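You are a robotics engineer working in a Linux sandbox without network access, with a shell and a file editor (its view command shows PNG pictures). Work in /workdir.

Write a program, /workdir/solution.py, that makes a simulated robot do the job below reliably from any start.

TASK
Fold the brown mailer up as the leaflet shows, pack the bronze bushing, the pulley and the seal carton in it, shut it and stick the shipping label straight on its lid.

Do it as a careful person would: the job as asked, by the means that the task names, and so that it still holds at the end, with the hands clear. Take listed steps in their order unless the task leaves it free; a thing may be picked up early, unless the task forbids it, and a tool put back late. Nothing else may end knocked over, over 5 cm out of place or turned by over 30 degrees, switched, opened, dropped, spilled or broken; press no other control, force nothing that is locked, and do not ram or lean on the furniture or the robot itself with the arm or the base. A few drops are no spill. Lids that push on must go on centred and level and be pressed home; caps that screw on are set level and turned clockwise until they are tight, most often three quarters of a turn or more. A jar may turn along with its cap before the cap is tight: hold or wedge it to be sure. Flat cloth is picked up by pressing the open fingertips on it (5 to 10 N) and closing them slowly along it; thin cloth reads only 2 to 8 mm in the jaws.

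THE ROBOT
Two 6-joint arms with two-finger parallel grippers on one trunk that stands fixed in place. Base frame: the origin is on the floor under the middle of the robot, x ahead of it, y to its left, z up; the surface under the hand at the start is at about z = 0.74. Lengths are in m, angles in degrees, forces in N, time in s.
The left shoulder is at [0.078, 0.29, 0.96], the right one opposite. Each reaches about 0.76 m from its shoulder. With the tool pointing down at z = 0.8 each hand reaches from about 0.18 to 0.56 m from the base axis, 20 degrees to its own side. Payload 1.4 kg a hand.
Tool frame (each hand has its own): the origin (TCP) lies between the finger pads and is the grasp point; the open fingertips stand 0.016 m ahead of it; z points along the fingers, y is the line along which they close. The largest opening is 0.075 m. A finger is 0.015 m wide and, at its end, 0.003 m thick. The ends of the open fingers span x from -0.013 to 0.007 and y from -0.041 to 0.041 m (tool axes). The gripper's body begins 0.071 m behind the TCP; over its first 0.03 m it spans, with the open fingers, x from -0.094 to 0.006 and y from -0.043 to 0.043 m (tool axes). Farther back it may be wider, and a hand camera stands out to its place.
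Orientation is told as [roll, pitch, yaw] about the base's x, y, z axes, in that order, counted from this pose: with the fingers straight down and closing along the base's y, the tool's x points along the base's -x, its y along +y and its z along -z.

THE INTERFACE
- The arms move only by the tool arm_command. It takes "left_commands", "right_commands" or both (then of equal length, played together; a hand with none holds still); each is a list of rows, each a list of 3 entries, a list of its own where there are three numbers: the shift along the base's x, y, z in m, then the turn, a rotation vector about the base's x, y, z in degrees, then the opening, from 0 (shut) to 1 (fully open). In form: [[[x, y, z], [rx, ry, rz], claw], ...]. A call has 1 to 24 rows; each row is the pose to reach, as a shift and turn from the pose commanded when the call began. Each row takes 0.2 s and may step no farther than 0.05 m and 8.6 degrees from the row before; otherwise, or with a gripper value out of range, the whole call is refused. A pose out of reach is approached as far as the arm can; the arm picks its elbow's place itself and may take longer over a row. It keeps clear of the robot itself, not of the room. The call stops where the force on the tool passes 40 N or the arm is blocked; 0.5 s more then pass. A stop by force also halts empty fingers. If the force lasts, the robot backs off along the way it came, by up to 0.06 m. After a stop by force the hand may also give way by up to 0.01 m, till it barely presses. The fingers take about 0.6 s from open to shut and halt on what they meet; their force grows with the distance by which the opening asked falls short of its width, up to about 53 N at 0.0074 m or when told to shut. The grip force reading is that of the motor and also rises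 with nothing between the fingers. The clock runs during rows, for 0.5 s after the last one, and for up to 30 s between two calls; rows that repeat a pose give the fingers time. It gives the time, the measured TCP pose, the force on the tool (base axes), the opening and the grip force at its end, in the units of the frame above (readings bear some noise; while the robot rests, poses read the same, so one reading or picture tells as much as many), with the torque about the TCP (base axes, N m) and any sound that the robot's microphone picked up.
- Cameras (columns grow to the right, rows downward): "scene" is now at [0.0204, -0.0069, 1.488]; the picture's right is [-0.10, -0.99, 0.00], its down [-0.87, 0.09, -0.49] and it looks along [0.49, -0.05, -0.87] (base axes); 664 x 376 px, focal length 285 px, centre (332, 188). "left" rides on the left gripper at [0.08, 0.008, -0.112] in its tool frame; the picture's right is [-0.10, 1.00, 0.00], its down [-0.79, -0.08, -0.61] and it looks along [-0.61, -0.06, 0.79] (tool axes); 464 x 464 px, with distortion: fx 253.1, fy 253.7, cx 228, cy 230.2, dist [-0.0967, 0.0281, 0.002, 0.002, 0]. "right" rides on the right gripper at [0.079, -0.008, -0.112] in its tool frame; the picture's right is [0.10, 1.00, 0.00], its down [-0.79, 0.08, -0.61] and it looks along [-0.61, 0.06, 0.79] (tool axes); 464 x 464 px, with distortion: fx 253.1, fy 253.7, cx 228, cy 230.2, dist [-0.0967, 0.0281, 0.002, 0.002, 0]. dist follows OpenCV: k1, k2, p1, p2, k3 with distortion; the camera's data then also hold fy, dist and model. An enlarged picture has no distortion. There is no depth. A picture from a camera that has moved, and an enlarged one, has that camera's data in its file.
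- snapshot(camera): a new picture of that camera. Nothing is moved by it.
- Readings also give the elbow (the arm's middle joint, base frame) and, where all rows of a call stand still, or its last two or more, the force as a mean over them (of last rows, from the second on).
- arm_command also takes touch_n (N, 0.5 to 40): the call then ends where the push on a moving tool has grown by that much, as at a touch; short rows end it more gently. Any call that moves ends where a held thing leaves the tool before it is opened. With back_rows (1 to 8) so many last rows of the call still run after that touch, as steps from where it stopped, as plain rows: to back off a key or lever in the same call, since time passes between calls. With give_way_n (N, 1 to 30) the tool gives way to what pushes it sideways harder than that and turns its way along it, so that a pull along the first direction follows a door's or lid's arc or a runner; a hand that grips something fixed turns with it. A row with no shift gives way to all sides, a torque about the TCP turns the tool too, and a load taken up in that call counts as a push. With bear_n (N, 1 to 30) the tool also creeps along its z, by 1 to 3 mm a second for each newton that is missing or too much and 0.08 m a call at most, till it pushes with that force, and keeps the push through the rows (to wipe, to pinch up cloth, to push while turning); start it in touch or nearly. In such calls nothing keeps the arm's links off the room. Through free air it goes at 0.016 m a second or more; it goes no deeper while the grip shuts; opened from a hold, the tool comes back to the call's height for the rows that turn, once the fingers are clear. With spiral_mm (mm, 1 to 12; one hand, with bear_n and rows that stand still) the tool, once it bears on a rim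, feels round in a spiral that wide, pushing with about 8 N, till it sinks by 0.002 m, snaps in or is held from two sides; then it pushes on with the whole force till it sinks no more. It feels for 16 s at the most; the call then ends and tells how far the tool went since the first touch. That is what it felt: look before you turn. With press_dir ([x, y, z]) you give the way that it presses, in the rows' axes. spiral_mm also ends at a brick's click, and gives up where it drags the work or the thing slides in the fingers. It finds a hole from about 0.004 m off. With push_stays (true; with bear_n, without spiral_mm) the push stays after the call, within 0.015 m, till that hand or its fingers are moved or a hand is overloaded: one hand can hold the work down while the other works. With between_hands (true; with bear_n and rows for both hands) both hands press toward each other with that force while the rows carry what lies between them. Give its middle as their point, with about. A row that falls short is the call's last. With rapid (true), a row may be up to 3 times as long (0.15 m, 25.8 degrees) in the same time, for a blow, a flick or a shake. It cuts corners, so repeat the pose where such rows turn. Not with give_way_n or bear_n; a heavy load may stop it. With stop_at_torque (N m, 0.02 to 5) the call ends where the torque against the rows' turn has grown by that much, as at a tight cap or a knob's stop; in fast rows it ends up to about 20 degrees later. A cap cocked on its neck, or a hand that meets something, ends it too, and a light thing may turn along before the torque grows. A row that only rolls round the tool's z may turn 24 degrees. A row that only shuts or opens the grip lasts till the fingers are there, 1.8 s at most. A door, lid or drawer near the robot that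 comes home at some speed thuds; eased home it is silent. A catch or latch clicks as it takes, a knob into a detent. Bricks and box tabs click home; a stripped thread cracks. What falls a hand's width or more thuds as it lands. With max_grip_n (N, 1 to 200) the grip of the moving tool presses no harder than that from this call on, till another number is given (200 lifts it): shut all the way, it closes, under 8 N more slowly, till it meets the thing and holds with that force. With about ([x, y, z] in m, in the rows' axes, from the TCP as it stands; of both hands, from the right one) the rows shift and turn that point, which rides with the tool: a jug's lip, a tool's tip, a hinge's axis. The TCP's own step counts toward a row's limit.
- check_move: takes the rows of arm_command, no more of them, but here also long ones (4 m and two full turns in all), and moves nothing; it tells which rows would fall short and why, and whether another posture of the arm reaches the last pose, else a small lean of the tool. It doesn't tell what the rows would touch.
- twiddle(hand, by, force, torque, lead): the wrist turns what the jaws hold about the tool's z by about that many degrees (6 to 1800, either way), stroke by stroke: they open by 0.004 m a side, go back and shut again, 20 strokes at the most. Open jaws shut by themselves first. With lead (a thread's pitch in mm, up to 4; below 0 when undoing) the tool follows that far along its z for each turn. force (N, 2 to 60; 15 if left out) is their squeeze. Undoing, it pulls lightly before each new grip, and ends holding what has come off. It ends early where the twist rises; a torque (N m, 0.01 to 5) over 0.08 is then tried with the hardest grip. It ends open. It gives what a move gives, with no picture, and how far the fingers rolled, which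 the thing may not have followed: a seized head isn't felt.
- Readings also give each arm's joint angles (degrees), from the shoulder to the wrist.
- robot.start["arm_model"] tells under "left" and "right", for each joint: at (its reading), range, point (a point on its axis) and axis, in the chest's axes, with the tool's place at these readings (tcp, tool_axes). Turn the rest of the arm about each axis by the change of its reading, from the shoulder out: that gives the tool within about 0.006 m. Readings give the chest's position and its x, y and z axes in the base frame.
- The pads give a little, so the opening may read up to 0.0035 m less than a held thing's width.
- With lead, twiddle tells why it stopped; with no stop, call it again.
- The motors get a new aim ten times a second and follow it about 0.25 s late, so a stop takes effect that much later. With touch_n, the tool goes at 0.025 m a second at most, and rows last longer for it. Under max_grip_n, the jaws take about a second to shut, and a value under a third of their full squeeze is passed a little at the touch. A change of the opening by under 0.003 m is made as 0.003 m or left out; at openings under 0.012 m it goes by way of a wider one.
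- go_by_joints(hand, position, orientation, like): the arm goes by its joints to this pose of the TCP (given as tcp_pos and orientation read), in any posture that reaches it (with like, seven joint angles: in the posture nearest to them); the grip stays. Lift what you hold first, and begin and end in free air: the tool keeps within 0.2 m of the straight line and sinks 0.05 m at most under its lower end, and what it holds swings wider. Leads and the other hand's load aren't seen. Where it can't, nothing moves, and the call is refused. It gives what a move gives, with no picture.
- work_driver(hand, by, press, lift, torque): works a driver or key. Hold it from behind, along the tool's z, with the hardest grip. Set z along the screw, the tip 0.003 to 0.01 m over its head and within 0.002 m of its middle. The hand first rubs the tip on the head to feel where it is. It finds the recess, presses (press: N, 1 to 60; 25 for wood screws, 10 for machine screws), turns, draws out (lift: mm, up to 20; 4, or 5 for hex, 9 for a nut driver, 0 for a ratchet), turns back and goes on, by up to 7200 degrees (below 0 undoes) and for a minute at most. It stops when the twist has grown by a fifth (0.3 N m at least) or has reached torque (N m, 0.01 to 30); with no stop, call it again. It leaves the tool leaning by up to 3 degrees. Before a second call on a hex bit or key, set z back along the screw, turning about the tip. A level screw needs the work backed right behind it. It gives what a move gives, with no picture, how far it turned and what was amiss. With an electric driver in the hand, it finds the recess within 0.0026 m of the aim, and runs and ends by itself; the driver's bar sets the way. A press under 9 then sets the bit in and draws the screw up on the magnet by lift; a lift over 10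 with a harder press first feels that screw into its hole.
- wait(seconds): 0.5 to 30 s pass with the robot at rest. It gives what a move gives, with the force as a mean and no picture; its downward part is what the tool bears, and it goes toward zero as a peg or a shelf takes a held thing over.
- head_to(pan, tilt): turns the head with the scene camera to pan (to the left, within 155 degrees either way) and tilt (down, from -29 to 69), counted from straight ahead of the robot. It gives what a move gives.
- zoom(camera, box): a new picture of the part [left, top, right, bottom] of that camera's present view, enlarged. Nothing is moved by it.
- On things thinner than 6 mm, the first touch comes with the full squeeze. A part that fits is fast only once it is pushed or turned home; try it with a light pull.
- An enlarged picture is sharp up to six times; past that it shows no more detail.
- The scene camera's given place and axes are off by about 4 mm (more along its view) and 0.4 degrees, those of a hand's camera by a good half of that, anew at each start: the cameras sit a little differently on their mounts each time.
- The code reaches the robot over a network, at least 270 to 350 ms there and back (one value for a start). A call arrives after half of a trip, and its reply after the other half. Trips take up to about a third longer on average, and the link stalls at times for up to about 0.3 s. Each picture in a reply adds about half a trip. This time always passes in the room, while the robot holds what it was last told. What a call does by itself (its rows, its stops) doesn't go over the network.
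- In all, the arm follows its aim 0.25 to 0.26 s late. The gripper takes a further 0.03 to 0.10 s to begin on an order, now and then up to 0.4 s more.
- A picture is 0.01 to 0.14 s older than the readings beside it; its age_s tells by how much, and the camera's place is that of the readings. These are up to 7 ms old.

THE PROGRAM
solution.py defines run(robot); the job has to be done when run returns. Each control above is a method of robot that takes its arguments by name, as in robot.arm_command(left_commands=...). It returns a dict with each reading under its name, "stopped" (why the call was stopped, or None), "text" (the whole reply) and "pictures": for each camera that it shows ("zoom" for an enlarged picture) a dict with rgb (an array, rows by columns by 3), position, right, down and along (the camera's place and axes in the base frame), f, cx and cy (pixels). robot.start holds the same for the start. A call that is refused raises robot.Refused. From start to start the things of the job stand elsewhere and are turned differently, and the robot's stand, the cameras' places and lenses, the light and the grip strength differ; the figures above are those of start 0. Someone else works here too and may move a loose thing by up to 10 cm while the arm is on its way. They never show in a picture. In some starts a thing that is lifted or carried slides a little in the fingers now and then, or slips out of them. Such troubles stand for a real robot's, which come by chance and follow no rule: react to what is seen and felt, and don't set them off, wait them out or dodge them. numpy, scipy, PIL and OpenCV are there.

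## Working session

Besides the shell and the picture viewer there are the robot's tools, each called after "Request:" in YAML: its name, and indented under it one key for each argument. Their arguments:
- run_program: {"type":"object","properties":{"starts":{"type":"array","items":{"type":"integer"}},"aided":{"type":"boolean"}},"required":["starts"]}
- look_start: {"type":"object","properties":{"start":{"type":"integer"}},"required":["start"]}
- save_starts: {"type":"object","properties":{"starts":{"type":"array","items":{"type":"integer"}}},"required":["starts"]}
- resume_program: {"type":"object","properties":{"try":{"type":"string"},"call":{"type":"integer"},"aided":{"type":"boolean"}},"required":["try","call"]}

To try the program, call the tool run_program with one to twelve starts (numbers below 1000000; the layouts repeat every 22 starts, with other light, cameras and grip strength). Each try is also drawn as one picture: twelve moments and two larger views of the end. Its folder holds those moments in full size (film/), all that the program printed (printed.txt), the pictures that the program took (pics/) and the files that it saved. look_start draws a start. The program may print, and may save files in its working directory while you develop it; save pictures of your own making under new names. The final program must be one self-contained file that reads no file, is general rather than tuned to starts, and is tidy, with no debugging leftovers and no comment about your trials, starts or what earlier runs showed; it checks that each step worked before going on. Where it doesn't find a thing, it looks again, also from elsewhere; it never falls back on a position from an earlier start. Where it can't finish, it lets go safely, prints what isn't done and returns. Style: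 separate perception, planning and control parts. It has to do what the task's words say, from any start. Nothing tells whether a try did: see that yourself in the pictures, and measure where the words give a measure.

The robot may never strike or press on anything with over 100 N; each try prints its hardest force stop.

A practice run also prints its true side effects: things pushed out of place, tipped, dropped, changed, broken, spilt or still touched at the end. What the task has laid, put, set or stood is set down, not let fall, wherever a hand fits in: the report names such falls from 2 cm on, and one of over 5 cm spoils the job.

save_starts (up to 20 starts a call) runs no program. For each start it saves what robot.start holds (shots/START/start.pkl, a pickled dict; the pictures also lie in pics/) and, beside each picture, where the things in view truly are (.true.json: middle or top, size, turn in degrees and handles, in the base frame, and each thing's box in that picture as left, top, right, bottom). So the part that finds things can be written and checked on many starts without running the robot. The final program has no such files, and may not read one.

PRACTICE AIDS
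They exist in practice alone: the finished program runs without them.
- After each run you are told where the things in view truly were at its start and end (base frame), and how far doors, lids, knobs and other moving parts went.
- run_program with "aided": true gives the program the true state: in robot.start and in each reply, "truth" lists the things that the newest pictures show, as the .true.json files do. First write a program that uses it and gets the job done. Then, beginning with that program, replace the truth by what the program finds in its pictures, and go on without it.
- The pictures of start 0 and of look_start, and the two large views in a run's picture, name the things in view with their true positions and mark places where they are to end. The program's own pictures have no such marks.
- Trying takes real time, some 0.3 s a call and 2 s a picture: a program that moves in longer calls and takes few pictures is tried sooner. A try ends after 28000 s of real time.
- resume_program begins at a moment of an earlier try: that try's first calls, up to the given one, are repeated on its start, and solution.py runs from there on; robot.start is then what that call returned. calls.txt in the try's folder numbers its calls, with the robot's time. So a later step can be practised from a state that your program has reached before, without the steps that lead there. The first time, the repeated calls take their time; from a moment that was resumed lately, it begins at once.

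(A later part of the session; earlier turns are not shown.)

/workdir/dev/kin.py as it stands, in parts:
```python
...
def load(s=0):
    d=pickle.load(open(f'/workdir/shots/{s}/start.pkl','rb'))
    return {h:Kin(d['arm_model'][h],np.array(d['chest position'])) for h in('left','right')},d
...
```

```bash
cd /workdir && cat dev/x.py
```

```text
def finger_aim(place, axes, width, side):
    "middle of the fingertips when the finger on the given side has its pad's tip at a place"
    return place - axes[:, 1] * np.sign(axes[:, 1] @ side) * width / 2
def reach_to(job, hand, tip, axes, width=0.0, up=0.08):
    job.rig.swing({hand: Aim(tip + up * UP, axes, width)})
def press(job, hand, tip, axes, force, up=0.08):
    rig = job.rig
    reach_to(job, hand, tip, axes, None if False else 0.0, up); rig.move(hand, Aim(tip + 6 * MM * UP), hold=2); rig.settle(hand)
    rig.move(hand, Aim(tip), Aim(push=-force * UP), step=3 * MM, hold=1)
def let_go(job, hand, up=0.08, away=None):
    aim = job.rig.arms[hand].aim(); job.rig.move(hand, Aim(), Aim(aim.tip + (up * UP if away is None else away)))
def pinch_lift(job, hand, hinge, out, length, cam, tilt=42, pitch=0, grip=12, force=22, gap=7, inward=0):
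    rig, M = job.rig, job.mailer; o = M.way(*out, 0); axis = np.cross(o, UP); w0 = min(JAW_SPAN, (length + 2 * gap) * MM)
    place = M.at(*hinge, 2.8) - o * (w0 - length * MM) / 2
    base = leaning(M.way(*cam, 0), pitch, M.way(*cam, 0))
    def at(a, w, p, **k): R = turn(axis, a) @ base; return Aim(finger_aim(p, R, w, -o), R, **k)
    rig.swing({hand: at(-3, w0, place + 0.07 * UP, width=w0)})
    rig.move(hand, at(-3, w0, place + 0.006 * UP), hold=2); rig.settle(hand); show(hand, 'hover')
    down = -force * UP
    rig.move(hand, at(-3, w0, place), Aim(push=down), step=3 * MM, hold=1); show(hand, 'pressed')
    rig.move(hand, Aim(width=0.02, push=down), hold=6, max_grip_n=grip); w = rig.arms[hand].width; place = place + o * (w0 - w) / 2; show(hand, 'pinched')
    rig.move(hand, *[at(a, w, place, push=down - inward * o) for a in np.linspace(0, tilt, 6)], spin=8, hold=1); ang('lifted'); show(hand)
    peek(hinge[0], hinge[1], 20, 0.12)
    rig.move(hand, Aim(width=JAW_SPAN, push=down), hold=1, max_grip_n=200)
    rig.move(hand, at(tilt, w, place + 0.01 * UP), at(10, w, place + 0.07 * UP)); ang('rest')
def relook(job, shift=0.008, r=0.26, **folds):
    job.belief.expect_place(shift, 3)
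    for k, (a, s) in folds.items(): job.belief.expect_fold(k.replace('_', ' '), s, a)
    return job.eyes.update([peek(0, 40, 30, r)], reaches=(12, 8, 5, 3, 2))
def true_place(job, off=(0.009, 0.001)):
    m = Dev.truth['brown mailer']; job.belief.mean[[0, 1, 5]] = m['centre'][0] + off[0], m['centre'][1] + off[1], m['yaw'] * DEG; return job.mailer
def now(name): return Dev.now.get(name, np.nan)
def true_things(job):
    b = []
    for n in ('bronze bushing', 'pulley', 'seal carton'):
        b.append(np.r_[Dev.truth[n]['centre'][:2], TABLE_Z, 0.03])
    f = Dev.truth['label feeder']; R = turn(UP, f['yaw'])
    for x in (-.04, 0, .04):
        for y in (-.07, -.04, 0, .04): b.append(np.r_[R @ [x, y, 0] + np.r_[f['centre'][:2], TABLE_Z + 0.052], 0.03])
    job.planner.things = np.array(b)
def set_folds(job, **k):
    for n, a in k.items(): job.belief.expect_fold(n.replace('_', ' '), 2, a)
def true_folds(job):
    for n, a in Dev.now.items():
        if n in CREASES: job.belief.expect_fold(n, 1.0, a)
def tell(job, aims, tag=''):
    M = job.mailer
    for a in aims:
        w = -M.axes.T @ a.axes[:, 2]; c = M.axes.T @ a.axes[:, 0]
        log('     ', tag, (M.axes.T @ (a.tip - M.origin) * 1e3).round(), 'lean %.0f to %.0f' % (np.degrees(np.arccos(w[2])), np.degrees(np.arctan2(w[1], w[0]))), 'cam', c)
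def wait(job, s):
    if 'DRY' not in globals(): job.rig.take(job.rig.robot.wait(seconds=s))
def arc_touches(M, crease, spot, angles, moment, also=lambda a: {}):
    P = PANELS[crease]; r = abs(np.cross(P.axis, np.r_[spot, 0] * MM - P.pivot)[2]); out = []
    for a in angles:
        m = M.folded({crease: a, **also(a)})
        out.append(Touch(m.on_panel(crease, *spot, -1.4), [m], m.face(crease), moment(a) / r))
    return out
def touch_on(M, name, spot, folds, force=0):
    m = M.folded(folds); return Touch(m.on_panel(name, *spot, -1.4), [m], m.face(name), force)
def home(job):
    for h in HANDS: job.travel(h, ready_aim(h))
def idle(job,hand): return job.planner.swept(hand,[rest_aim(hand)])
def back_wall(job, hold_s=6, F=20):
    rig=job.rig; P=job.planner; M=job.mailer; X=-60; t0=M.angles['tuck flap']; soft={'left lid wing':25,'left back ear':25}
    T=[Touch(M.at(-90,262,6),[M],back=0.05),Touch(M.at(-90,262,6),[M]),Touch(M.at(-64,260,6),[M])]
    T+=[touch_on(M,'tuck flap',(X,252),{'back wall':a,'lid':.45*a,'tuck flap':t0+a,**soft},0.3) for a in (10,20,30)]
    T+=[touch_on(M,'lid',(X-10,165),{'back wall':42,'lid':12,**soft},0.7)]
    T+=arc_touches(M,'back wall',(-72,106),[55,70,90,110,130,140,150,158],lambda a:0.003*(0.45*a+3),lambda a:{'lid':min(0,90-a),'tuck flap':t0,**(soft if a<120 else {})})
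    c,aims=P.stroke('left',T,idle(job,'right')); log('stroke',c); tell(job,aims[::4]+aims[-1:])
    c,hold=P.hold('right',[M.at(x,-24,2.8) for x in (-20,0,20)],F,[M,M.folded({'back wall':160,'lid':-58,'tuck flap':t0})],P.swept('left',aims[7:])); log('hold',c); tell(job,[hold]); why(job,'right',hold,[M],P.swept('left',aims))
    job.hold_down('right',hold,F)
    h='left'; job.travel(h,aims[0]); rig.approach(h,aims[1]); show(h); mark('ready1')
    rig.move(h,*aims[2:7],step=10*MM); ang(); off=lead(job,h,aims[7:12]); crease_wall(job,h,'back wall',aims[12:],T[12:],off,hold_s); peek(0,30,50,.18)
    rig.move(h,*[a._replace(push=NO_PUSH) for a in aims[:6:-1]],step=15*MM); ang()
    set_folds(job,back_wall=90,lid=-30,left_back_ear=-44,right_back_ear=-44)
    a=rig.arms[h].aim(); rig.move(h,Aim(a.tip+M.way(-.07,0,0.01))); ang()
    job.let_go('right'); home(job); ang()
    relook(job,shift=.012,back_wall=(90,6),lid=(-30,8),left_back_ear=(-44,4),right_back_ear=(-44,4),tuck_flap=(20,5)); mark('back')
def front_wall(job, hold_s=5, X=10, F=22):
    rig=job.rig; P=job.planner; M=job.mailer; a0=M.angles['front wall']
    T=arc_touches(M,'front wall',(X,-103),[30,45,60,75,90,110,130,140,150,158],lambda a:0.003*(0.45*a+3),lambda a:{n:np.interp(a,[134,160],[0,-75]) for n in ('left front ear','right front ear')})
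    T[:3]=[t._replace(mailers=[M.folded({'front wall':a})]) for t,a in zip(T,(50,62,72))]
    edge=51.7+63*cos(a0)
    T=[Touch(M.at(X,-edge-12,7),[M],back=0.05),Touch(M.at(X,-edge-12,7),[M]),Touch(M.at(X,-edge+10,8),[M.folded({'front wall':40})],M.way(0,1,0),0.5)]+T
    c,aims=P.stroke('right',T,idle(job,'left')); log('stroke',c)
    c,hold=P.hold('left',[M.at(x,y,2.8) for x in (-70,-58) for y in (24,31)],F,[t.mailers[0] for t in T[6:]],P.swept('right',aims)); log('hold',c); tell(job,[hold])
    c,aims=P.stroke('right',T,P.swept('left',[hold])); log('stroke',c); tell(job,aims[::3])
    why(job,'left',hold,[t.mailers[0] for t in T],P.swept('right',aims)); job.hold_down('left',hold,F); ang('held')
    h='right'; job.travel(h,aims[0]); rig.approach(h,aims[1]); show(h); mark('ready2')
    rig.move(h,aims[2],step=8*MM,hold=2); ang(); show(h); rig.move(h,*aims[3:5],step=8*MM); ang(); show(h)
    off=lead(job,h,aims[5:10]); crease_wall(job,h,'front wall',aims[10:],T[10:],off,hold_s); peek(0,0,30,.15)
    rig.move(h,*[a._replace(push=NO_PUSH) for a in aims[:4:-1]],step=15*MM); a=rig.arms[h].aim(); rig.move(h,Aim(a.tip-0.06*a.axes[:,2])); ang()
    set_folds(job,front_wall=90,left_front_ear=-44,right_front_ear=-44); job.let_go('left'); home(job)
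    ang(); relook(job,shift=.012,front_wall=(90,6),back_wall=(90,5),left_front_ear=(-44,4),right_front_ear=(-44,4)); mark('front')
def coming(touch, far=0.07): return [touch._replace(back=far*k, force=0) for k in (1, .65, .35, .15)]
def ear_touches(M, side, end, top=168, r=36):
    sx = -1 if side == 'left' else 1; sy = -1 if end == 'front' else 1; name = '%s %s ear' % (side, end); a0 = M.angles[name]; wall=end+' wall'; T=[]
    for a,rr in ((a0-38,50),(a0-22,42)):
        t = touch_on(M, name, (sx * (90 + rr), sy * (51.7 + 17)), {name:a}); T.append(t._replace(mailers=[M,M.folded({name:a0-(10 if rr>45 else 0),wall:M.angles[wall]-4})]))
    for a in np.linspace(a0-4, top, int((top - a0) / 15) + 2):
        t = touch_on(M, name, (sx * (90 + r), sy * (51.7 + np.interp(a,[0,90,150],[17,30,20]))), {name:a}, (0.45 * max(a, 0) + 6) / r * (a>a0))
        ear = a + np.interp(a,[0,70],[25,0])
        T.append(t._replace(mailers=[M.folded({name:ear}), M.folded({name:ear, wall:np.interp(a,[0,50,110,150],[M.angles[wall],93,93,78])})][:1+(a>0)]))
    return name, coming(T[0]) + T
def why(job, hand, aim, mailers, others=None):
    "what limits a pose"
    arm=job.rig.arms[hand]; q=arm.postures(aim.tip,aim.axes); B=arm.balls(q,aim.width or 0.0); n=len(hand_balls(0)); far=B[B[:,3]>2.5*MM]
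    d={}
    for name in NAMES:
        v=min((m.distance(far[:n,:3],[name])-far[:n,3]).min() for m in mailers)
        if v<0.008: d[SHORT(name)]=round(v*1e3)
    o=job.rig.arms[other(hand)].balls() if others is None else others
    log('      why',d,'margin %.0f'%arm.chain.margin(q),'body %.0f'%(room_to_body(B[:n+5]).min()*1e3),'arm %.0f'%(gap_between(B,o)*1e3),'table %.0f'%((far[:,2]-far[:,3]).min()*1e3-740),(q/DEG).round())
def limited(v, size): return v * min(1, size / max(np.linalg.norm(v), 1e-9))
def lead(job, hand, aims, offset=NO_PUSH, step=10*MM, limit=0.02, gain=0.7):
    for aim in aims:
        job.rig.move(hand, aim._replace(tip=aim.tip + offset), step=step, hold=1)
        miss = aim.tip - job.rig.arms[hand].pose()[0]; offset = limited(offset + gain * miss, limit)
        ang('miss %s' % (job.mailer.axes.T @ miss * 1e3).round())
    return offset
def fold_reached(job, hand, crease):
    "the angle at which the fingertips hold a panel, and how far from the crease they touch it"
    m = job.mailer.folded({crease: 0}); P = PANELS[crease]; R, s = m.frames[crease]
    tip, axes = job.rig.arms[hand].pose(); v = (tip - s) @ R - P.pivot
    out = np.cross(UP, P.axis); a = np.degrees(np.arctan2(v[2], v @ out)) % 360; r = np.hypot(v[2], v @ out)
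    return round(a + np.degrees(0.007 / r)), round(r*1e3)
def crease_wall(job, hand, crease, aims, T, offset, hold_s):
    rig = job.rig
    for a, t, f in zip(aims, T, (12, 18, 20)):
        offset = offset - t.toward * (offset @ t.toward)
        rig.move(hand, a._replace(tip=a.tip + offset, push=f * t.toward), step=8*MM, hold=2); ang((f, fold_reached(job, hand, crease)))
    for f in (24, 28, 32):
        wait(job, 2); ang((f, fold_reached(job, hand, crease))); show(hand)
        if fold_reached(job, hand, crease)[0] > 158: break
        rig.move(hand, Aim(push=f * t.toward), hold=1)
    wait(job, hold_s); ang((f, fold_reached(job, hand, crease)))
def nudge(job, h, wall, x, to, z=48, hold_s=0):
    rig=job.rig; P=job.planner; M=job.mailer; sy=-1 if wall=='front wall' else 1; a0=M.angles[wall]; s=np.sign(to-a0)
    T=[]
    for a in (a0-s*14, a0, (a0+to)/2, to):
        m=M.folded({wall:a}); T.append(Touch(m.on_panel(wall,x,sy*(51.7+z),-1.4*s), [M.folded({wall:min(a,a0) if s<0 else max(a,a0)})], s*m.face(wall), 1.0*(a==to)))
    T=coming(T[0],.05)+T
    c,aims=P.stroke(h,T); log('nudge',c); tell(job,aims[4:5])
    job.travel(h,aims[0]); rig.move(h,*aims[1:4]); rig.approach(h,aims[4]); rig.move(h,*aims[5:],step=5*MM,hold=2); ang('nudged'); show(h)
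    if hold_s: wait(job,hold_s)
    rig.move(h,*aims[5::-1],step=10*MM); true_folds(job); ang()
def hold_for(job,o,x,F=15,others=None):
    M=job.mailer; c,hold=job.planner.hold(o,[M.at(x,y,2.8) for y in (-15,15)],F,[M],idle(job,other(o)) if others is None else others); log('hold',c); job.hold_down(o,hold,F)
def fold_ear(job, side, end, top=168, F=15, hold_s=0.5, keep=False):
    rig=job.rig; P=job.planner; M=job.mailer; h=side; o=other(h); sx=1 if side=='left' else -1; wall=end+' wall'
    name,T=ear_touches(M,side,end,top=top)
    if not rig.arms[o].row.push.any():
        c,aims=P.stroke(h,T,idle(job,o))
        c,hold=P.hold(o,[M.at(sx*x,y,2.8) for x in (60,) for y in (-15,15)],F,[M],P.swept(h,aims)); log('hold',c); tell(job,[hold]); job.hold_down(o,hold,F)
    if M.angles[wall]>90: nudge(job,h,wall,-sx*55,74)
    if 'DRY' not in globals(): true_place(job)
    M=job.mailer; name,T=ear_touches(M,side,end,top=top); c,aims=P.stroke(h,T); log(name,'stroke',c); tell(job,aims[1::5]+aims[-1:])
    job.travel(h,aims[0]); rig.move(h,*aims[1:4]); rig.approach(h,aims[4]); show(h); ang()
    rig.move(h,*aims[5:12],step=10*MM,hold=1); ang(); show(h)
    rig.move(h,*aims[12:16],step=10*MM,hold=1); ang(); show(h)
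    rig.move(h,*aims[16:],step=10*MM,hold=3); ang(); show(h)
    if hold_s: wait(job,hold_s)
    rig.move(h,*[a._replace(push=NO_PUSH) for a in aims[:-8:-1]],step=12*MM,hold=1)
    a=rig.arms[h].aim(); rig.move(h,Aim(a.tip-0.07*a.axes[:,2])); true_folds(job); ang('rest'); mark(side+end)
    if 'DRY' in globals(): job.belief.expect_fold(name,1,92)
    if not keep: job.let_go(o)
def moved(M, xy, yaw):
    p=M.placement.copy(); p[:2]=xy; p[5]=yaw*DEG; return Mailer(p,[M.angles[n]*DEG for n in CREASES])
def shift_box(job, xy, yaw, hands=HANDS):
    rig=job.rig; P=job.planner; M=job.mailer.folded({'front wall':90}); sw=wrap(yaw-M.yaw); n=max(2,int(abs(sw)/10)+2)
    Ms=[moved(M,M.origin[:2]+s*(np.array(xy)-M.origin[:2]),M.yaw+s*sw) for s in np.linspace(0,1,n)]; opts=[]
    for h in hands:
        G=[(x,cam,lean) for x in (-40,-25,25,40) for cam in (-1,1) for lean in (-35,-20,0,20,35)]
        c=np.max([P.costs(h,np.array([m.at(x,-51.7,40) for x,_,_ in G]),np.array([m.tool((sin(l),0,cos(l)),(cam,0,0)) for _,cam,l in G]),0.04,[m],idle(job,other(h)))[0] for m in Ms],0)
        opts.append((c.min(),h,G[c.argmin()]))
    c,h,(x,cam,l)=min(opts); log('shift',c,h,x,cam,l)
    aims=[Aim(m.at(x,-51.7,40),m.tool((sin(l),0,cos(l)),(cam,0,0))) for m in Ms]
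    job.travel(h,Aim(aims[0].tip-0.05*aims[0].axes[:,2],aims[0].axes,0.04)); rig.approach(h,aims[0]); show(h)
    rig.move(h,Aim(width=0.0),hold=8,max_grip_n=15); show(h); ang('gripped')
    rig.move(h,*[a._replace(tip=a.tip+0.004*UP) for a in aims],aims[-1],hold=2); show(h); ang('moved')
    job.belief.expect_place(0.005,2,xy,yaw); set_folds(job,front_wall=88)
    rig.move(h,Aim(width=0.04),hold=2,max_grip_n=200); rig.move(h,Aim(aims[-1].tip-0.06*aims[-1].axes[:,2])); ang('free'); return h
def plan_pinch(job, crease, spots, out, length, tilts, hands=HANDS, force=22):
    P=job.planner; M=job.mailer; o=M.way(*out,0); axis=np.cross(o,UP); w=length*MM; opts=[]
    for h in hands:
        G=[(s,cam,p) for s in spots for cam in (-1,1) for p in range(-30,46,10)]
        base=np.array([leaning(cam*axis,p,cam*axis) for _,cam,p in G]); places=np.array([M.at(*s,2.8) for s,_,_ in G])
        def cost(a):
            R=turn(axis,a)@base; tips=places+(turn(axis,a)@o)*w/2+0.004*UP
            c,q=P.costs(h,tips,R,w+0.004,[M.folded({crease:a-3})],idle(job,other(h)))
            return c+[strain(CHAINS[h],j,-force*UP) if v<100 else 0 for v,j in zip(c,q)]
        c0=np.maximum(cost(0),cost(20))+np.array([(p/30)**2 for _,_,p in G])
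        for t in tilts:
            c=np.maximum(c0,cost(t))+(max(tilts)-t)/6; opts.append((round(c.min(),1),h,t,G[c.argmin()]))
    return sorted(opts)
def pinch_auto(job, crease, spots, out, length, tilts=(36,44,52), hands=HANDS, force=22, **k):
< truncated lines 198-246 >
...lid wing'; a0=M.angles[name]; l0=M.angles['lid']; T=[]
    for a in (a0-40,a0-20): T.append(touch_on(M,name,(sx*(82+r),Y),{name:a})._replace(mailers=[M]))
    for a,l in [(a,np.interp(a-a0,[0,17,50,85,135],[l0,-20,-12,-12,-26])) for a in np.linspace(a0,135,9)]+[(150,-34),(163,-42),(172,-50),(172,-54)]:
        t=touch_on(M,name,(sx*(82+r),Y),{name:a,'lid':l},(0.5*max(a,0)+8)/r*(a>a0))
        T.append(t._replace(mailers=[M.folded({name:a+np.interp(a,[0,70],[25,0]),'lid':l})]))
    return name, coming(T[0])+T
def fold_wing(job, side, F=15, keep=False):
    rig=job.rig; P=job.planner; M=job.mailer; h=side; o=other(h); sx=1 if side=='left' else -1
    name,T=wing_touches(M,side)
    if not rig.arms[o].row.push.any():
        c,aims=P.stroke(h,T,idle(job,o))
        c,hold=plan_wall_grip(job,o,[M],P.swept(h,aims)); tell(job,[hold]); grip_wall(job,o,hold)
    c,aims=P.stroke(h,T); log(name,'stroke',c); tell(job,aims[3:11]+aims[-1:])
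    job.travel(h,aims[0]); rig.move(h,*aims[1:4]); rig.approach(h,aims[4]); show(h); ang()
    follow(job,h,[aims[5:7],aims[7:8],aims[8:10],aims[10:12],aims[12:15],aims[15:17],aims[17:]],limit=0.008)
    rig.move(h,*[a._replace(push=NO_PUSH) for a in aims[:-10:-1]],step=12*MM,hold=1)
    a=rig.arms[h].aim(); rig.move(h,Aim(a.tip-0.07*a.axes[:,2])); true_folds(job); ang('rest'); mark(side+'wing')
    if 'DRY' in globals(): job.belief.expect_fold(name,1,96)
    if not keep: release(job,o)
def crease_tuck(job, h, top=145, lid_to=-72, F=15, depth=24):
    rig=job.rig; P=job.planner; M=job.mailer; o=other(h); t0=M.angles['tuck flap']; l0=M.angles['lid']; sx=1 if h=='right' else -1
    Ms=[M.folded({'tuck flap':t0+s*(top-t0),'lid':l0+min(1,1.3*s)*(lid_to-l0)}) for s in np.linspace(0,1,9)]
    def grip(m,x,cam,l,back=0):
        R=m.frames['tuck flap'][0]; return Aim(m.on_panel('tuck flap',x,271.8-depth)+back*R@[sin(l),cos(l),0],tool_axes(-R@[sin(l),cos(l),0],R@[cam*cos(l),-cam*sin(l),0]))
    G=[(sx*x,cam,sx*l) for x in (-15,0,20) for cam in (-1,1) for l in (30,38,45,52,60)]
    def best(others):
        C=np.array([P.costs(h,*map(np.array,zip(*[grip(m,*g,b)[:2] for g in G])),0.03 if m is Ms[0] else 0.006,[m],others)[0] for m,b in [(Ms[0],.035)]+[(m,0) for m in Ms+[M.folded({'tuck flap':0.53*(top-6),'lid':l0-3})]]]); c=C.max(0); g=G[c.argmin()]
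        log('tuck',C[:,c.argmin()],g); return g,[grip(m,*g) for m in Ms]
    g,aims=best(idle(job,o))
    c,hold=plan_wall_grip(job,o,[M],P.swept(h,[a._replace(width=0.) for a in aims])); tell(job,[hold])
    g,aims=best(P.swept(o,[hold])); tell(job,aims[::4]); grip_wall(job,o,hold)
    job.travel(h,grip(Ms[0],*g,.035)._replace(width=0.04)); rig.approach(h,aims[0]); show(h)
    rig.move(h,Aim(width=0.0),hold=8,max_grip_n=25); show(h); ang('gripped')
    aims=[a._replace(push=-m.face('lid')*2.5*min(1,k/5)) for k,(a,m) in enumerate(zip(aims,Ms))]
    for part in (aims[1:4],aims[4:7],aims[7:]): rig.move(h,*part,hold=1,spin=7); ang(); show(h)
    peek(0,40,80,.17)
    m=M.folded({'tuck flap':0.53*(top-6),'lid':l0-3}); rig.move(h,*aims[7:5:-1],grip(m,*g),hold=1,spin=7); ang(); show(h)
    a=rig.arms[h].aim(); rig.move(h,Aim(width=0.03),hold=2,max_grip_n=200); rig.move(h,Aim(a.tip-0.05*a.axes[:,2])); true_folds(job); ang('rest')
    if 'DRY' in globals(): set_folds(job,tuck_flap=74)
def plan_rim(job, hand, ys, F, mailers, others):
    P=job.planner; M=job.mailer; sx=1 if hand=='right' else -1
    G=[(y,out,along,cam) for y in ys for out in (22,30,38) for along in (-20,-10,0,10) for cam in (-1,1)]
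    A=np.array([M.tool((sx*np.tan(out*DEG),np.tan(along*DEG),1),(0,cam,0)) for _,out,along,cam in G])
    tips=np.array([tips_for(Touch(M.at(sx*89.5,g[0],65.9),None,-UP),a) for g,a in zip(G,A)])
    c,q=P.costs(hand,tips,A,0.0,mailers,others); c=c+[strain(CHAINS[hand],j,-F*UP) if v<100 else 0 for v,j in zip(c,q)]
    k=c.argmin(); log('rim',round(c[k],1),G[k]); return c[k],Aim(tips[k],A[k],0.0)
def hold_rim(job, hand, aim, F):
    rig=job.rig; M=job.mailer; sx=1 if hand=='right' else -1
    job.travel(hand,aim._replace(tip=aim.tip-0.04*aim.axes[:,2]+0.01*UP)); rig.approach(hand,aim._replace(tip=aim.tip+5*MM*UP)); show(hand,'hover')
    rig.move(hand,Aim(aim.tip-3*MM*UP),step=4*MM,hold=1); show(hand,'touch')
    rig.move(hand,Aim(aim.tip,push=M.way(-0.15*sx*F,0,-F)),hold=1); show(hand,'press')
def shut_touches(M, x, r=38):
    l0,t0=M.angles['lid'],M.angles['tuck flap']
    S=[(l0,t0,0),(max(l0+12,5),t0+3,.5),(18,t0+9,1),(29,78,1.8),(38,89,2.4),(45,99,3),(50,108,3.3),(54,112,3.5),(59,112,3.5),(63,110,3.5)]
    T=[]
    for l,t,f in S:
        c=touch_on(M,'tuck flap',(x,214.2+r),{'lid':l,'tuck flap':t},f); T.append(c._replace(mailers=[M.folded({'lid':l+4,'tuck flap':t+4})]))
    first=T[0]._replace(place=T[0].place-0.012*T[0].toward,mailers=[M])
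    return coming(first,0.05)[::2]+[first]+T
def shut(job, h, F=12):
    rig=job.rig; P=job.planner; M=job.mailer; o=other(h); sx=1 if o=='right' else -1
    T=shut_touches(M,sx*20); c,aims=P.stroke(h,T,idle(job,o)); Ms=[t.mailers[0] for t in T[2::2]]+[M.folded({'lid':90,'tuck flap':92})]
    c,hold=plan_rim(job,o,(-30,-10,10),F,Ms,P.swept(h,aims))
    c,aims=P.stroke(h,T,P.swept(o,[hold])); log('shut',c); tell(job,aims[2::3]+aims[-1:])
    hold_rim(job,o,hold,F); job.travel(h,aims[0]); rig.move(h,aims[1]); rig.approach(h,aims[2]); show(h); mark('shutready')
    rig.move(h,*aims[3:6],step=10*MM,hold=1); ang(); show(h); off=NO_PUSH
    for a in aims[6:]: off=lead(job,h,[a],off); show(h)
    peek(0,0,50,.15); mark('entered')
    a=rig.arms[h].aim(); rig.move(h,Aim(a.tip+M.way(0,-.02,0)),Aim(a.tip+M.way(0,-.02,0)-0.05*a.axes[:,2]),step=8*MM,hold=2); ang('released'); peek(0,0,50,.15)
    set_folds(job,lid=66,tuck_flap=104); M=job.mailer
    T=[touch_on(M,'lid',(0,195),{'lid':l,'tuck flap':t},f) for l,t,f in ((55,104,0),(66,104,1),(78,99,3),(88,93,4),(90,92,8))]; T[0]=T[0]._replace(mailers=[M]); T=coming(T[0],.04)[::2]+T
    c,aims=P.stroke(h,T); log('press',c); tell(job,aims[-1:]); job.travel(h,aims[0]); rig.move(h,*aims[1:4]); 
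    for a in aims[4:]: rig.move(h,a,step=8*MM,hold=1); ang(); show(h)
    wait(job,2); ang(); job.let_go(h); ang('pressed'); job.let_go(o); ang(); set_folds(job,lid=88,tuck_flap=92)
def straddle(M, l, t, x, cam, side, nt=0, nl=0, r=None, s=54, back=0, width=None):
    r=np.interp(l,[0,30],[24,36]) if r is None else r
    m=M.folded({'lid':l,'tuck flap':t}); F=m.on_panel('tuck flap',x,214.2+r,-1.4); R=m.on_panel('lid',x,114.6+s,-1.4)
    least=np.interp(l,[0,30],[10,0])
    if R[2]<F[2]+0.058*sin(least): R=F+0.058*M.way(0,cos(least),sin(least))
    y=unit(R-F); X=M.way(1,0,0); z=np.cross(y,X); w=np.linalg.norm(R-F)
    if width: F=R-width*y; w=width
    A=tool_axes(z*cos(side)-X*sin(side),cam*(X*cos(side)+z*sin(side)))
    return Aim((F+R)/2-back*A[:,2],A,w,nt*m.face('tuck flap')+nl*m.face('lid')),m
def shut(job, hands=HANDS):
    rig=job.rig; P=job.planner; M=job.mailer; l0,t0=M.angles['lid'],M.angles['tuck flap']
    S=[(l0,t0,0,0),(max(l0+12,5),t0+3,.5,0),(18,t0+10,1,0),(29,80,2,0),(37,90,2.8,0),(44,100,3.2,1),(50,108,3.5,2.5),(54,112,3.5,3),(59,112,3.5,3),(64,110,3.5,3)]
    G=[(h,x,cam,side) for h in hands for x in (0,) for cam in (-1,1) for side in (-20,-10,0,10,20)]
    def cost(g):
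        A=[straddle(M,l0,t0,*g[1:],back=.025)]+[straddle(M,l,t,*g[1:]) for l,t,_,_ in S[::3]]
        return max(P.costs(g[0],a.tip[None]+0.004*UP,a.axes[None],a.width+.004,[m],idle(job,other(g[0])))[0][0] for a,m in A)+(g[3]/30)**2
    g=min(G,key=cost); h=g[0]; log('shut',g,cost(g)); aims=[straddle(M,l,t,*g[1:],nt,nl)[0] for l,t,nt,nl in S]; tell(job,aims[::3])
    job.travel(h,straddle(M,l0,t0,*g[1:],back=.025)[0]); rig.approach(h,straddle(M,l0,t0,*g[1:],back=.012)[0]); show(h); mark('shutready')
    rig.move(h,*aims[:2],step=10*MM,hold=1,may_slip=3); ang(); show(h)
    for a in aims[2:]: rig.move(h,a,step=8*MM,hold=1,may_slip=3); ang(); show(h)
    peek(0,0,50,.15); mark('entered')
    for l,nl in ((66,3),(76,4),(86,5),(91,8)): rig.move(h,straddle(M,l,105,*g[1:],0,nl,width=0.07,r=39-(l-64)*1.2)[0],step=8*MM,hold=1,may_slip=3); ang(); show(h)
    wait(job,2); ang(); job.let_go(h); ang('pressed'); set_folds(job,lid=88,tuck_flap=92)
def plan_wall_grip(job, h, mailers, others, F=10):
    M=job.mailer; sx=1 if h=='right' else -1
    G=[(sx*x,cam,sx*l,fw) for x in (28,45) for cam in (-1,1) for l in (0,12,24,36) for fw in (0,)]
    tips=np.array([M.at(x,-51.7,40) for x,*_ in G]); A=np.array([M.tool((sin(l),0,cos(l)),(cam,0,0)) for _,cam,l,_ in G])
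    c,q=job.planner.costs(h,tips,A,0.03,mailers,others); c=c+[strain(CHAINS[h],j,-F*UP) if v<100 else 0 for v,j in zip(c,q)]
    k=c.argmin(); log('grip',round(c[k],1),G[k]); return c[k],Aim(tips[k],A[k],0.004)
def grip_wall(job, h, aim, F=10):
    rig=job.rig
    job.travel(h,Aim(aim.tip-0.05*aim.axes[:,2],aim.axes,0.04)); rig.approach(h,aim._replace(width=0.04))
    rig.move(h,Aim(width=0.0),hold=8,max_grip_n=30); show(h); rig.move(h,Aim(push=-F*UP),hold=1); show(h); ang('gripped')
def release(job,h,width=0.04):
    rig=job.rig; a=rig.arms[h].aim(); rig.move(h,Aim()); rig.move(h,Aim(width=width),hold=2,max_grip_n=200); rig.move(h,Aim(a.tip-0.06*a.axes[:,2]))

def follow(job, hand, parts, offset=NO_PUSH, step=10*MM, limit=0.015, gain=0.7, **k):
    for part in parts:
        job.rig.move(hand, *[a._replace(tip=a.tip + offset) for a in part], step=step, hold=1, **k)
        miss = part[-1].tip - job.rig.arms[hand].pose()[0]; offset = limited(offset + gain * miss, limit)
        ang('miss %s' % (job.mailer.axes.T @ miss * 1e3).round())
    return offset
def true_item(name, off=(0.0095,0.001)):
    t=Dev.truth[name]; return np.r_[np.array(t['centre'][:2])+off, TABLE_Z], t['yaw']
def pack(job, name, slots, h='left'):
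    rig=job.rig; P=job.planner; M=job.mailer; p,yaw=true_item(name); size={'bronze bushing':.039,'pulley':.042,'seal carton':.04}[name]; z=2*MM
    P.things=P.things[np.linalg.norm(P.things[:,:2]-p[:2],axis=1)>0.02]
    def tips(place,A): return place+0.008*A[...,2]*[1,1,0]+UP*(z+0.007*np.abs(A[...,2,:1]))
    opts=[]
    for lean in (0,12,20,28,36,44,50):
      for ways,size in ([(np.arange(0,360,15),size)] if name!='seal carton' else [(yaw+np.array([0,180]),.04),(yaw+np.array([90,270]),.05)]):
        A=np.array([leaning((cos(w),sin(w)),lean,(cos(w),sin(w))) for w in ways]); S=tips(p,A)
        c1=np.maximum(P.costs(h,S+3*MM*UP,A,0.07,[M])[0],P.costs(h,S-0.08*A[...,2],A,0.07,[M])[0])
        if c1.min()>100: continue
        G=[(x,y,w) for x,y in slots for w in range(0,360,10)]
        B=np.array([leaning(M.way(cos(w),sin(w),0),lean,M.way(cos(w),sin(w),0)) for _,_,w in G]); T=tips(np.array([M.at(x,y,2.8) for x,y,_ in G]),B)
        c2=P.costs(h,T+2*MM*UP,B,size+0.004,[M])[0]; i,k=c1.argmin(),c2.argmin(); opts.append((c1[i]+c2[k]+(lean/8)**2,lean,c1[i],ways[i],G[k],Aim(S[i],A[i]),Aim(T[k],B[k],size+.004)))
    o=min(opts,key=lambda o:o[0]); log('   ',np.array(o[:4]),o[4]); *_,slot,a,b=o; why(job,h,b,[M]); b=b._replace(width=None)
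    job.travel(h,Aim(a.tip-0.08*a.axes[:,2],a.axes,JAW_SPAN)); rig.move(h,Aim(),hold=2); rig.view(h)
    rig.approach(h,a._replace(tip=a.tip+0.012*UP)); rig.move(h,a._replace(tip=a.tip-3*MM*UP,push=-2*UP),step=4*MM,hold=2); show(h)
    rig.move(h,Aim(width=0.0),hold=8,max_grip_n=10 if name=='seal carton' else 200); show(h); w=rig.arms[h].width
    rig.move(h,Aim(a.tip+0.01*UP),Aim(a.tip-0.08*a.axes[:,2]+0.02*UP),hold=1); show(h); rig.view(h)
    out=-b.axes[:,2]*[.5,.5,1]; out=out/out[2]
    job.travel(h,Aim(b.tip+0.1*out,b.axes,0.0)); rig.approach(h,b._replace(tip=b.tip+0.06*out)); show(h); rig.view(h)
    rig.move(h,b._replace(tip=b.tip+0.01*UP),hold=1); show(h); rig.move(h,b,step=4*MM,hold=1); show(h); ang()
    rig.move(h,Aim(width=w+0.009),hold=2,max_grip_n=200); show(h); rig.move(h,Aim(b.tip+0.1*out)); ang()
    t=Dev.truth[name]; m=Dev.truth['brown mailer']; log(name,t['centre'],t['yaw'],t['tilt'],M.axes.T@(np.array(t['centre'])-m['centre'])*1e3)
    P.things=np.vstack([P.things,np.r_[M.at(*slot[:2],2),0.008]]); return slot
def wing_touches(M, side):
    sx=-1 if side=='left' else 1; name=side+' lid wing'; a0=M.angles[name]; l0=M.angles['lid']; T=[]
    steep=np.array([M.tool((sx*np.tan(u*DEG),np.tan(v*DEG),1),(-sx*cos(c),-sin(c),0)) for u in (8,12,16) for v in (0,4,8) for c in range(0,91,10)])
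    def spot(a): return sx*(82+np.interp(a,[20,100],[30,41])),np.interp(a,[8,70],[137,160])
    for l in (min(l0,-10),(min(l0,-10)-10)/2): T.append(Touch(M.at(sx*113,64-70*sin(l),82),[M.folded({'lid':l})],M.way(0,-1,0),attitudes=steep))
    for a,l in [(a,np.interp(a-a0,[0,17,50,85,135],[-10,-13,-17,-22,-32])) for a in np.linspace(a0,135,9)]+[(150,-36),(163,-43),(172,-50),(172,-54)]:
        t=touch_on(M,name,spot(a),{name:a,'lid':l},(0.4*max(a,0)+30)/(abs(spot(a)[0])-82)*(a>a0))
        T.append(t._replace(mailers=[M.folded({name:a+np.interp(a,[0,70],[25,0]),'lid':l})],attitudes=steep if a<55 else None))
    return name, coming(T[0])+T
def straddle(M, l, t, x, cam, side, nt=0, nl=0, s=54, back=0):
    r=np.interp(l,[0,30,66,72,80,90],[24,36,35,26,12,-5])
    m=M.folded({'lid':l,'tuck flap':t}); F=m.on_panel('tuck flap',x,214.2+r,-1.4-np.interp(l,[70,78],[0,5])); R=m.on_panel('lid',x,114.6+s,-1.4)
    least=np.interp(l,[0,30,31],[10,0,-30])
    if R[2]<F[2]+0.058*sin(least): R=F+0.058*M.way(0,cos(least),sin(least))
    y=unit(R-F); X=M.way(1,0,0); z=np.cross(y,X); w=np.linalg.norm(R-F)
    A=tool_axes(z*cos(side)-X*sin(side),cam*(X*cos(side)+z*sin(side)))
    return Aim((F+R)/2-back*A[:,2],A,w,nt*m.face('tuck flap')+nl*m.face('lid')),m
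def shut(job, hands=HANDS):
    rig=job.rig; P=job.planner; M=job.mailer; l0,t0=M.angles['lid'],M.angles['tuck flap']
    S=[(l0,t0,0,0),(max(l0+12,-12),t0,.3,0),(5,t0+3,.5,0),(18,t0+8,1,0),(29,84,2,0),(37,92,2.8,0),(44,101,3.2,1),(50,108,3.5,2.5),(54,112,3.5,3),(59,112,3.5,3),(64,110,3.5,3),(69,106,3,4),(74,102,1,4.5),(82,97,0,5),(90,92,0,8)]
    G=[(h,x,cam,side) for h in hands for x in (0,) for cam in (-1,1) for side in (-20,-10,0,10,20)]
    def cost(g):
        A=[straddle(M,l0,t0,*g[1:],back=.025)]+[straddle(M,l,t,*g[1:]) for l,t,_,_ in S[::3]]
        return max(P.costs(g[0],a.tip[None]+0.004*UP,a.axes[None],a.width+.004,[m],idle(job,other(g[0])))[0][0] for a,m in A)+(g[3]/30)**2
    g=min(G,key=cost); h=g[0]; log('shut',g,cost(g)); aims=[straddle(M,l,t,*g[1:],nt,nl)[0] for l,t,nt,nl in S]; tell(job,aims[::3]); log([round(a.width*1e3) for a in aims])
    job.travel(h,straddle(M,l0,t0,*g[1:],back=.025)[0]); rig.approach(h,straddle(M,l0,t0,*g[1:],back=.012)[0]); show(h); mark('shutready')
    rig.move(h,*aims[:3],step=10*MM,hold=1,may_slip=3); ang(); show(h)
    for a in aims[3:]: rig.move(h,a,step=8*MM,hold=1,may_slip=3); ang(); show(h)
    mark('entered'); wait(job,2); ang(); a=rig.arms[h].aim(); rig.move(h,Aim(),Aim(a.tip+0.008*UP),hold=2); ang('eased'); rig.move(h,Aim(a.tip+0.08*UP)); ang('pressed'); set_folds(job,lid=88,tuck_flap=92)
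```

```bash
cd /workdir && sed -n 197,247p dev/x.py; cat dev/e18.py dev/e22.py dev/e24.py dev/e29.py dev/e33.py; cat dev/mk.py; ls tmp | head -50
```

```text
def pinch_auto(job, crease, spots, out, length, tilts=(36,44,52), hands=HANDS, force=22, **k):
    c,h,t,(s,cam,p)=plan_pinch(job,crease,spots,out,length,tilts,hands,force)[0]; log('pinch',c,h,t,s,cam,p)
    pinch_lift(job,h,s,out,length,cam*np.cross([*out,0],UP)[:2],tilt=t,pitch=p,force=force,**k); job.belief.expect_fold(crease,4,0.5*(t-6)); return h
def chain(side,o,t,i): return {side+' outer wall':o,side+' wall top':t,side+' inner wall':i}
def roll_plan(job, side, h, others, y=-22):
    P=job.planner; M=job.mailer; sx=-1 if side=='left' else 1; name=side+' inner wall'; i0=M.angles[name]+M.angles[side+' wall top']
    edge=163+62.6*cos(i0); inward=M.way(-sx,0,0); start=Touch(M.at(sx*(edge+10),y,7),[M],inward)
    T=coming(start,0.05)[::2]+[start]
    T+=[Touch(M.at(sx*(edge-np.interp(i0,[12,25],[5,13])),y,7),[M.folded(chain(side,0,0,i0+8))],inward)]
    S=[(6,2,i0+8,45),(14,4,i0+10,45),(24,7,30,44),(36,10,32,41),(48,12,34,37),(60,14,36,32),(70,16,36,27),(80,19,36,22),(88,22,36,18)]
    for o,t,i,r in S:
        c=touch_on(M,name,(sx*(163+r),y),chain(side,o,t,i),40/r)
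        T.append(c._replace(mailers=[M.folded(chain(side,o,t,i+np.interp(o,[6,40],[20,0])))]))
    T[:7]=[t._replace(attitudes=ATTITUDES[ATTITUDES[:,:,2]@inward>sin(30)]) for t in T[:7]]
    A=np.array([M.tool((0,-sin(l),cos(l)),(0,cam,0)) for l in (0,7,14) for cam in (-1,1)])
    end=M.folded(chain(side,90,90,90)); ok=P.costs(h,np.tile(M.at(sx*90,y,24),(len(A),1)),A,0.016,[end],others)[0]
    T[-1]=T[-1]._replace(attitudes=A[ok<ok.min()+2])
    c,aims=P.stroke(h,T,others); log('roll',c,ok.min()); return c,aims
def roll(job, side, F=20, y=-22, grip=25):
    rig=job.rig; P=job.planner; M=job.mailer; h=side; o=other(h); sx=-1 if side=='left' else 1
    c,aims=roll_plan(job,side,h,idle(job,o),y); tell(job,aims[2::3]+aims[-1:]); A=aims[-1].axes
    def jaws(xi,z,xo,fx=0,fz=0): return Aim(M.at(sx*(xi+xo)/2,y,z),A,(xo-xi)*MM,M.way(sx*fx,0,fz))
    x0,_,z0=M.axes.T@(aims[-1].tip-M.origin)/MM*[sx,1,1]
    over=[jaws(x0,z0,x0+w,-1.5,-2) for w in (12,24,36)]
    press=[jaws(x,z,112,-1.5,fz) for x,z,fz in ((78,76,-4),(78,69,-5),(77,62,-5))]
    down=[jaws(x,z,xo,fx,fz) for x,z,xo,fx,fz in ((72,54,110,0,-3),(68,44,108,0,-2),(68,30,104,0,-1),(68,18,101,0,0),(68,9,100,0,0))]
    c,hold=P.hold(o,[M.at(-sx*x,v,2.8) for x in (50,) for v in (-15,15)],F,[M],P.swept(h,aims+over+press+down)); log('hold',c); tell(job,[hold]); job.hold_down(o,hold,F)
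    job.travel(h,aims[0]); rig.move(h,aims[1]); rig.approach(h,aims[2]); show(h); mark('entry')
    rig.move(h,aims[3],step=8*MM,hold=1); ang(); show(h)
    for part in (aims[4:5],aims[5:7],aims[7:10],aims[10:]): rig.move(h,*part,step=12*MM,hold=1); ang(); show(h)
    if 'DRY' not in globals() and now(side+' outer wall')<60: raise Failure('slipped')
    rig.move(h,*over,hold=1); ang('open'); show(h); mark('open')
    off=NO_PUSH
    for a in press: off=lead(job,h,[a],off,step=4*MM); show(h)
    def go(tag,*a,**k): rig.move(h,*a,may_slip=3,**k); ang(tag); show(h)
    for part in (down[:1],down[1:2],down[2:]): go('down',*part,step=6*MM,hold=1)
    mark('down'); go('in',jaws(76,8,98),step=4*MM,hold=1)
    go('shut',Aim(width=0.0),hold=7,max_grip_n=grip); mark('shut'); clicks=rig.clicks
    for g in (12,15,10):
        c=rig.arms[h].pose()[0]; c[2]=TABLE_Z+0.006
        go('open',Aim(width=0.02),Aim(c+0.022*UP),step=6*MM,hold=1,max_grip_n=200)
        go('grip',Aim(width=0.0),hold=7,max_grip_n=g); go('slide',Aim(c,push=-(2*g+2)*UP),Aim(),step=4*MM,hold=1)
        if rig.clicks>clicks: break
    go('opened',Aim(width=0.03),hold=1,max_grip_n=200); go('out',jaws(74,95,104)); true_folds(job); job.let_go(o)
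def resync(job,h):
    if 'DRY' in globals(): return
    a=job.rig.arms[h]; r=job.rig.take(job.rig.robot.wait(seconds=0.5)); q=a.joints.copy()
    job.rig.take(job.rig.robot.go_by_joints(hand=h,position=list(r[h+'_tcp_pos']),orientation=list(r[h+'_orientation']),like=list(r[h+'_joint angles']))); log('resync',(a.joints-q)/DEG); a.row=Row(q,q,a.row.width,NO_PUSH,np.zeros(6))
def wing_touches(M, side, r=42, Y=156):
    sx=-1 if side=='left' else 1; name=side+' lid wing'; a0=M.angles[name]; l0=M.angles['lid']; T=[]
    for a in (a0-40,a0-20): T.append(touch_on(M,name,(sx*(82+r),Y),{name:a})._replace(mailers=[M]))
def exp(job):
    rig=job.rig; true_things(job)
    if 'DRY' in globals(): job.belief.mean[[0,1,5]]=.39,.05,-60*DEG; rig.swing({h:ready_aim(h) for h in HANDS})
    else: job.place_blank(np.array([.39,.05])+.035*np.array([sin(60),cos(60)]),-60); ang(); mark('placed')
    pinch_lift(job,'left',(-30,214.2),(0,1),57.6,(-1,0),pitch=25,tilt=52); set_folds(job,tuck_flap=23); home(job); relook(job,tuck_flap=(23,5))
    pinch_lift(job,'left',(-40,-51.7),(0,-1),62.9,(-1,0),pitch=15); set_folds(job,front_wall=17); home(job); relook(job,front_wall=(17,5)); mark('pinched')
    back_wall(job)
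    front_wall(job)
def exp(job):
    true_things(job)
    shift_box(job,(.385,.135),-90); home(job); relook(job); mark('shifted')
    for side in HANDS:
        fold_ear(job,side,'back',keep=True)
        if 'DRY' in globals(): set_folds(job,back_wall=80)
        fold_ear(job,side,'front')
        if 'DRY' in globals(): set_folds(job,front_wall=80)
        home(job); relook(job); mark(side+'ears')
def exp(job):
    true_things(job)
    hold_for(job,'left',-60); nudge(job,'right','back wall',82,95,z=35); nudge(job,'right','front wall',35,92,z=45); job.let_go('left'); home(job)
    if 'DRY' in globals(): set_folds(job,back_wall=88,front_wall=88)
    relook(job); mark('trimmed')
    for side,sx in (('right',1),('left',-1)):
        pinch_auto(job,side+' inner wall',[(sx*163,-28),(sx*163,28)],(sx,0),62.6); home(job); relook(job,0.003); mark(side+'pinched')
        roll(job,side); set_folds(job,**{side+'_outer_wall':90,side+'_wall_top':89,side+'_inner_wall':91,side+'_front_ear':90,side+'_back_ear':90}); home(job); relook(job); mark(side+'rolled')
        if job.rig.clicks<(1 if side=='right' else 2) and 'DRY' not in globals(): break
def exp(job):
    true_things(job)
    crease_tuck(job,'left',top=138); mark('tuck'); job.rig.move('left',Aim(width=0.0))
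    fold_wing(job,'left'); home(job); relook(job); mark('wingL')
    fold_wing(job,'right'); home(job); relook(job); mark('wings')
def exp(job):
    true_things(job); relook(job)
    fold_wing(job,'right'); home(job); relook(job); mark('packed')
    if job.mailer.angles['right lid wing']<80: return
    shut(job); home(job); relook(job,lid=(86,6)); mark('shut'); wait(job,10); ang()
"python3 dev/mk.py exp.py [RUN MARK]: builds solution.py for an experiment"
import sys,glob,pickle
def source(exp): return ''.join(open(f).read() for f in sorted(glob.glob('/workdir/src/*.py')))+open('/workdir/dev/wrap.py').read()+open('/workdir/dev/x.py').read()+open(exp).read()
def blob(run,mark):
    d=(glob.glob('/workdir/runs/%s_*'%run)+glob.glob('/workdir/runs/%s'%run))[0]; return d,pickle.load(open(d+'/marks.pkl','rb'))[mark]
if __name__=='__main__':
    s=source(sys.argv[1])
    if len(sys.argv)>2:
        d,b=blob(*sys.argv[2:4]); s+='\nRESUME='+repr(b)+'\n'; print(d.split('/')[-1],'call',pickle.loads(b)['n'])
    compile(s,'solution.py','exec'); open('/workdir/solution.py','w').write(s)
a.png
cal_007.pkl
cal_008.pkl
cal_022_start13.pkl
cal_022_start13.txt
cal_022_start14.pkl
cal_022_start14.txt
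cal_022_start8.pkl
cal_022_start8.txt
cal_x.pkl
col.py
e.py
fr.py
fr2.py
g.py
log.txt
m0.png
m12.png
m18.png
m6.png
o.txt
r.py
rect.png
t.py
t1.py
t2.py
t3.py
```

```bash
cd /workdir && python3 -c "
import json
d=json.load(open('shots/5/pics/000_scene.true.json'))
for t in d['things']:
    if 'now' not in t: print(t)
print([k for k in d if k!='things'])
"; ls runs | tail -5; ls runs/082_start5 runs/082_start5/pics
```

```text
{'name': 'brown mailer', 'centre': [0.353, 0.16, 0.741], 'size': [0.186, 0.103, 0.003], 'yaw': -91.0, 'tilt': 0, 'foot_top_z': [0.74, 0.743], 'box': [270, 197, 335, 237]}
{'name': 'bronze bushing', 'centre': [0.293, 0.471, 0.749], 'size': [0.039, 0.039, 0.018], 'yaw': 61.0, 'tilt': 0, 'foot_top_z': [0.74, 0.758], 'box': [197, 211, 210, 223]}
{'name': 'brown mailer inside', 'top': [0.357, 0.16, 0.743], 'size': [0.142, 0.076], 'yaw': -91.0}
{'name': 'pulley', 'centre': [0.457, 0.446, 0.748], 'size': [0.042, 0.042, 0.017], 'yaw': 45.0, 'tilt': 0, 'foot_top_z': [0.74, 0.757], 'box': [223, 168, 236, 182]}
{'name': 'seal carton', 'centre': [0.604, 0.357, 0.748], 'size': [0.05, 0.04, 0.017], 'yaw': 109.0, 'tilt': 0, 'foot_top_z': [0.74, 0.757], 'box': [261, 141, 275, 153]}
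{'name': 'shipping label', 'centre': [0.375, -0.267, 0.815], 'size': [0.076, 0.07, 0.0], 'yaw': -94.0, 'tilt': 0, 'foot_top_z': [0.815, 0.816], 'box': [436, 209, 464, 237]}
{'name': 'label feeder', 'centre': [0.423, -0.27, 0.777], 'size': [0.12, 0.118, 0.075], 'yaw': -94.0, 'tilt': 0, 'foot_top_z': [0.74, 0.815], 'box': [421, 188, 471, 238]}
['time_s']
078_start5
079_start5
080_start5
081_start5
082_start5
runs/082_start5:
calls.txt
film
film.png
log.txt
marks.pkl
pics
printed.txt
solution.py
views.pkl

runs/082_start5/pics:
568_zoom.json
568_zoom.png
569_zoom.json
569_zoom.png
593_zoom.json
593_zoom.png
617_zoom.json
617_zoom.png
```

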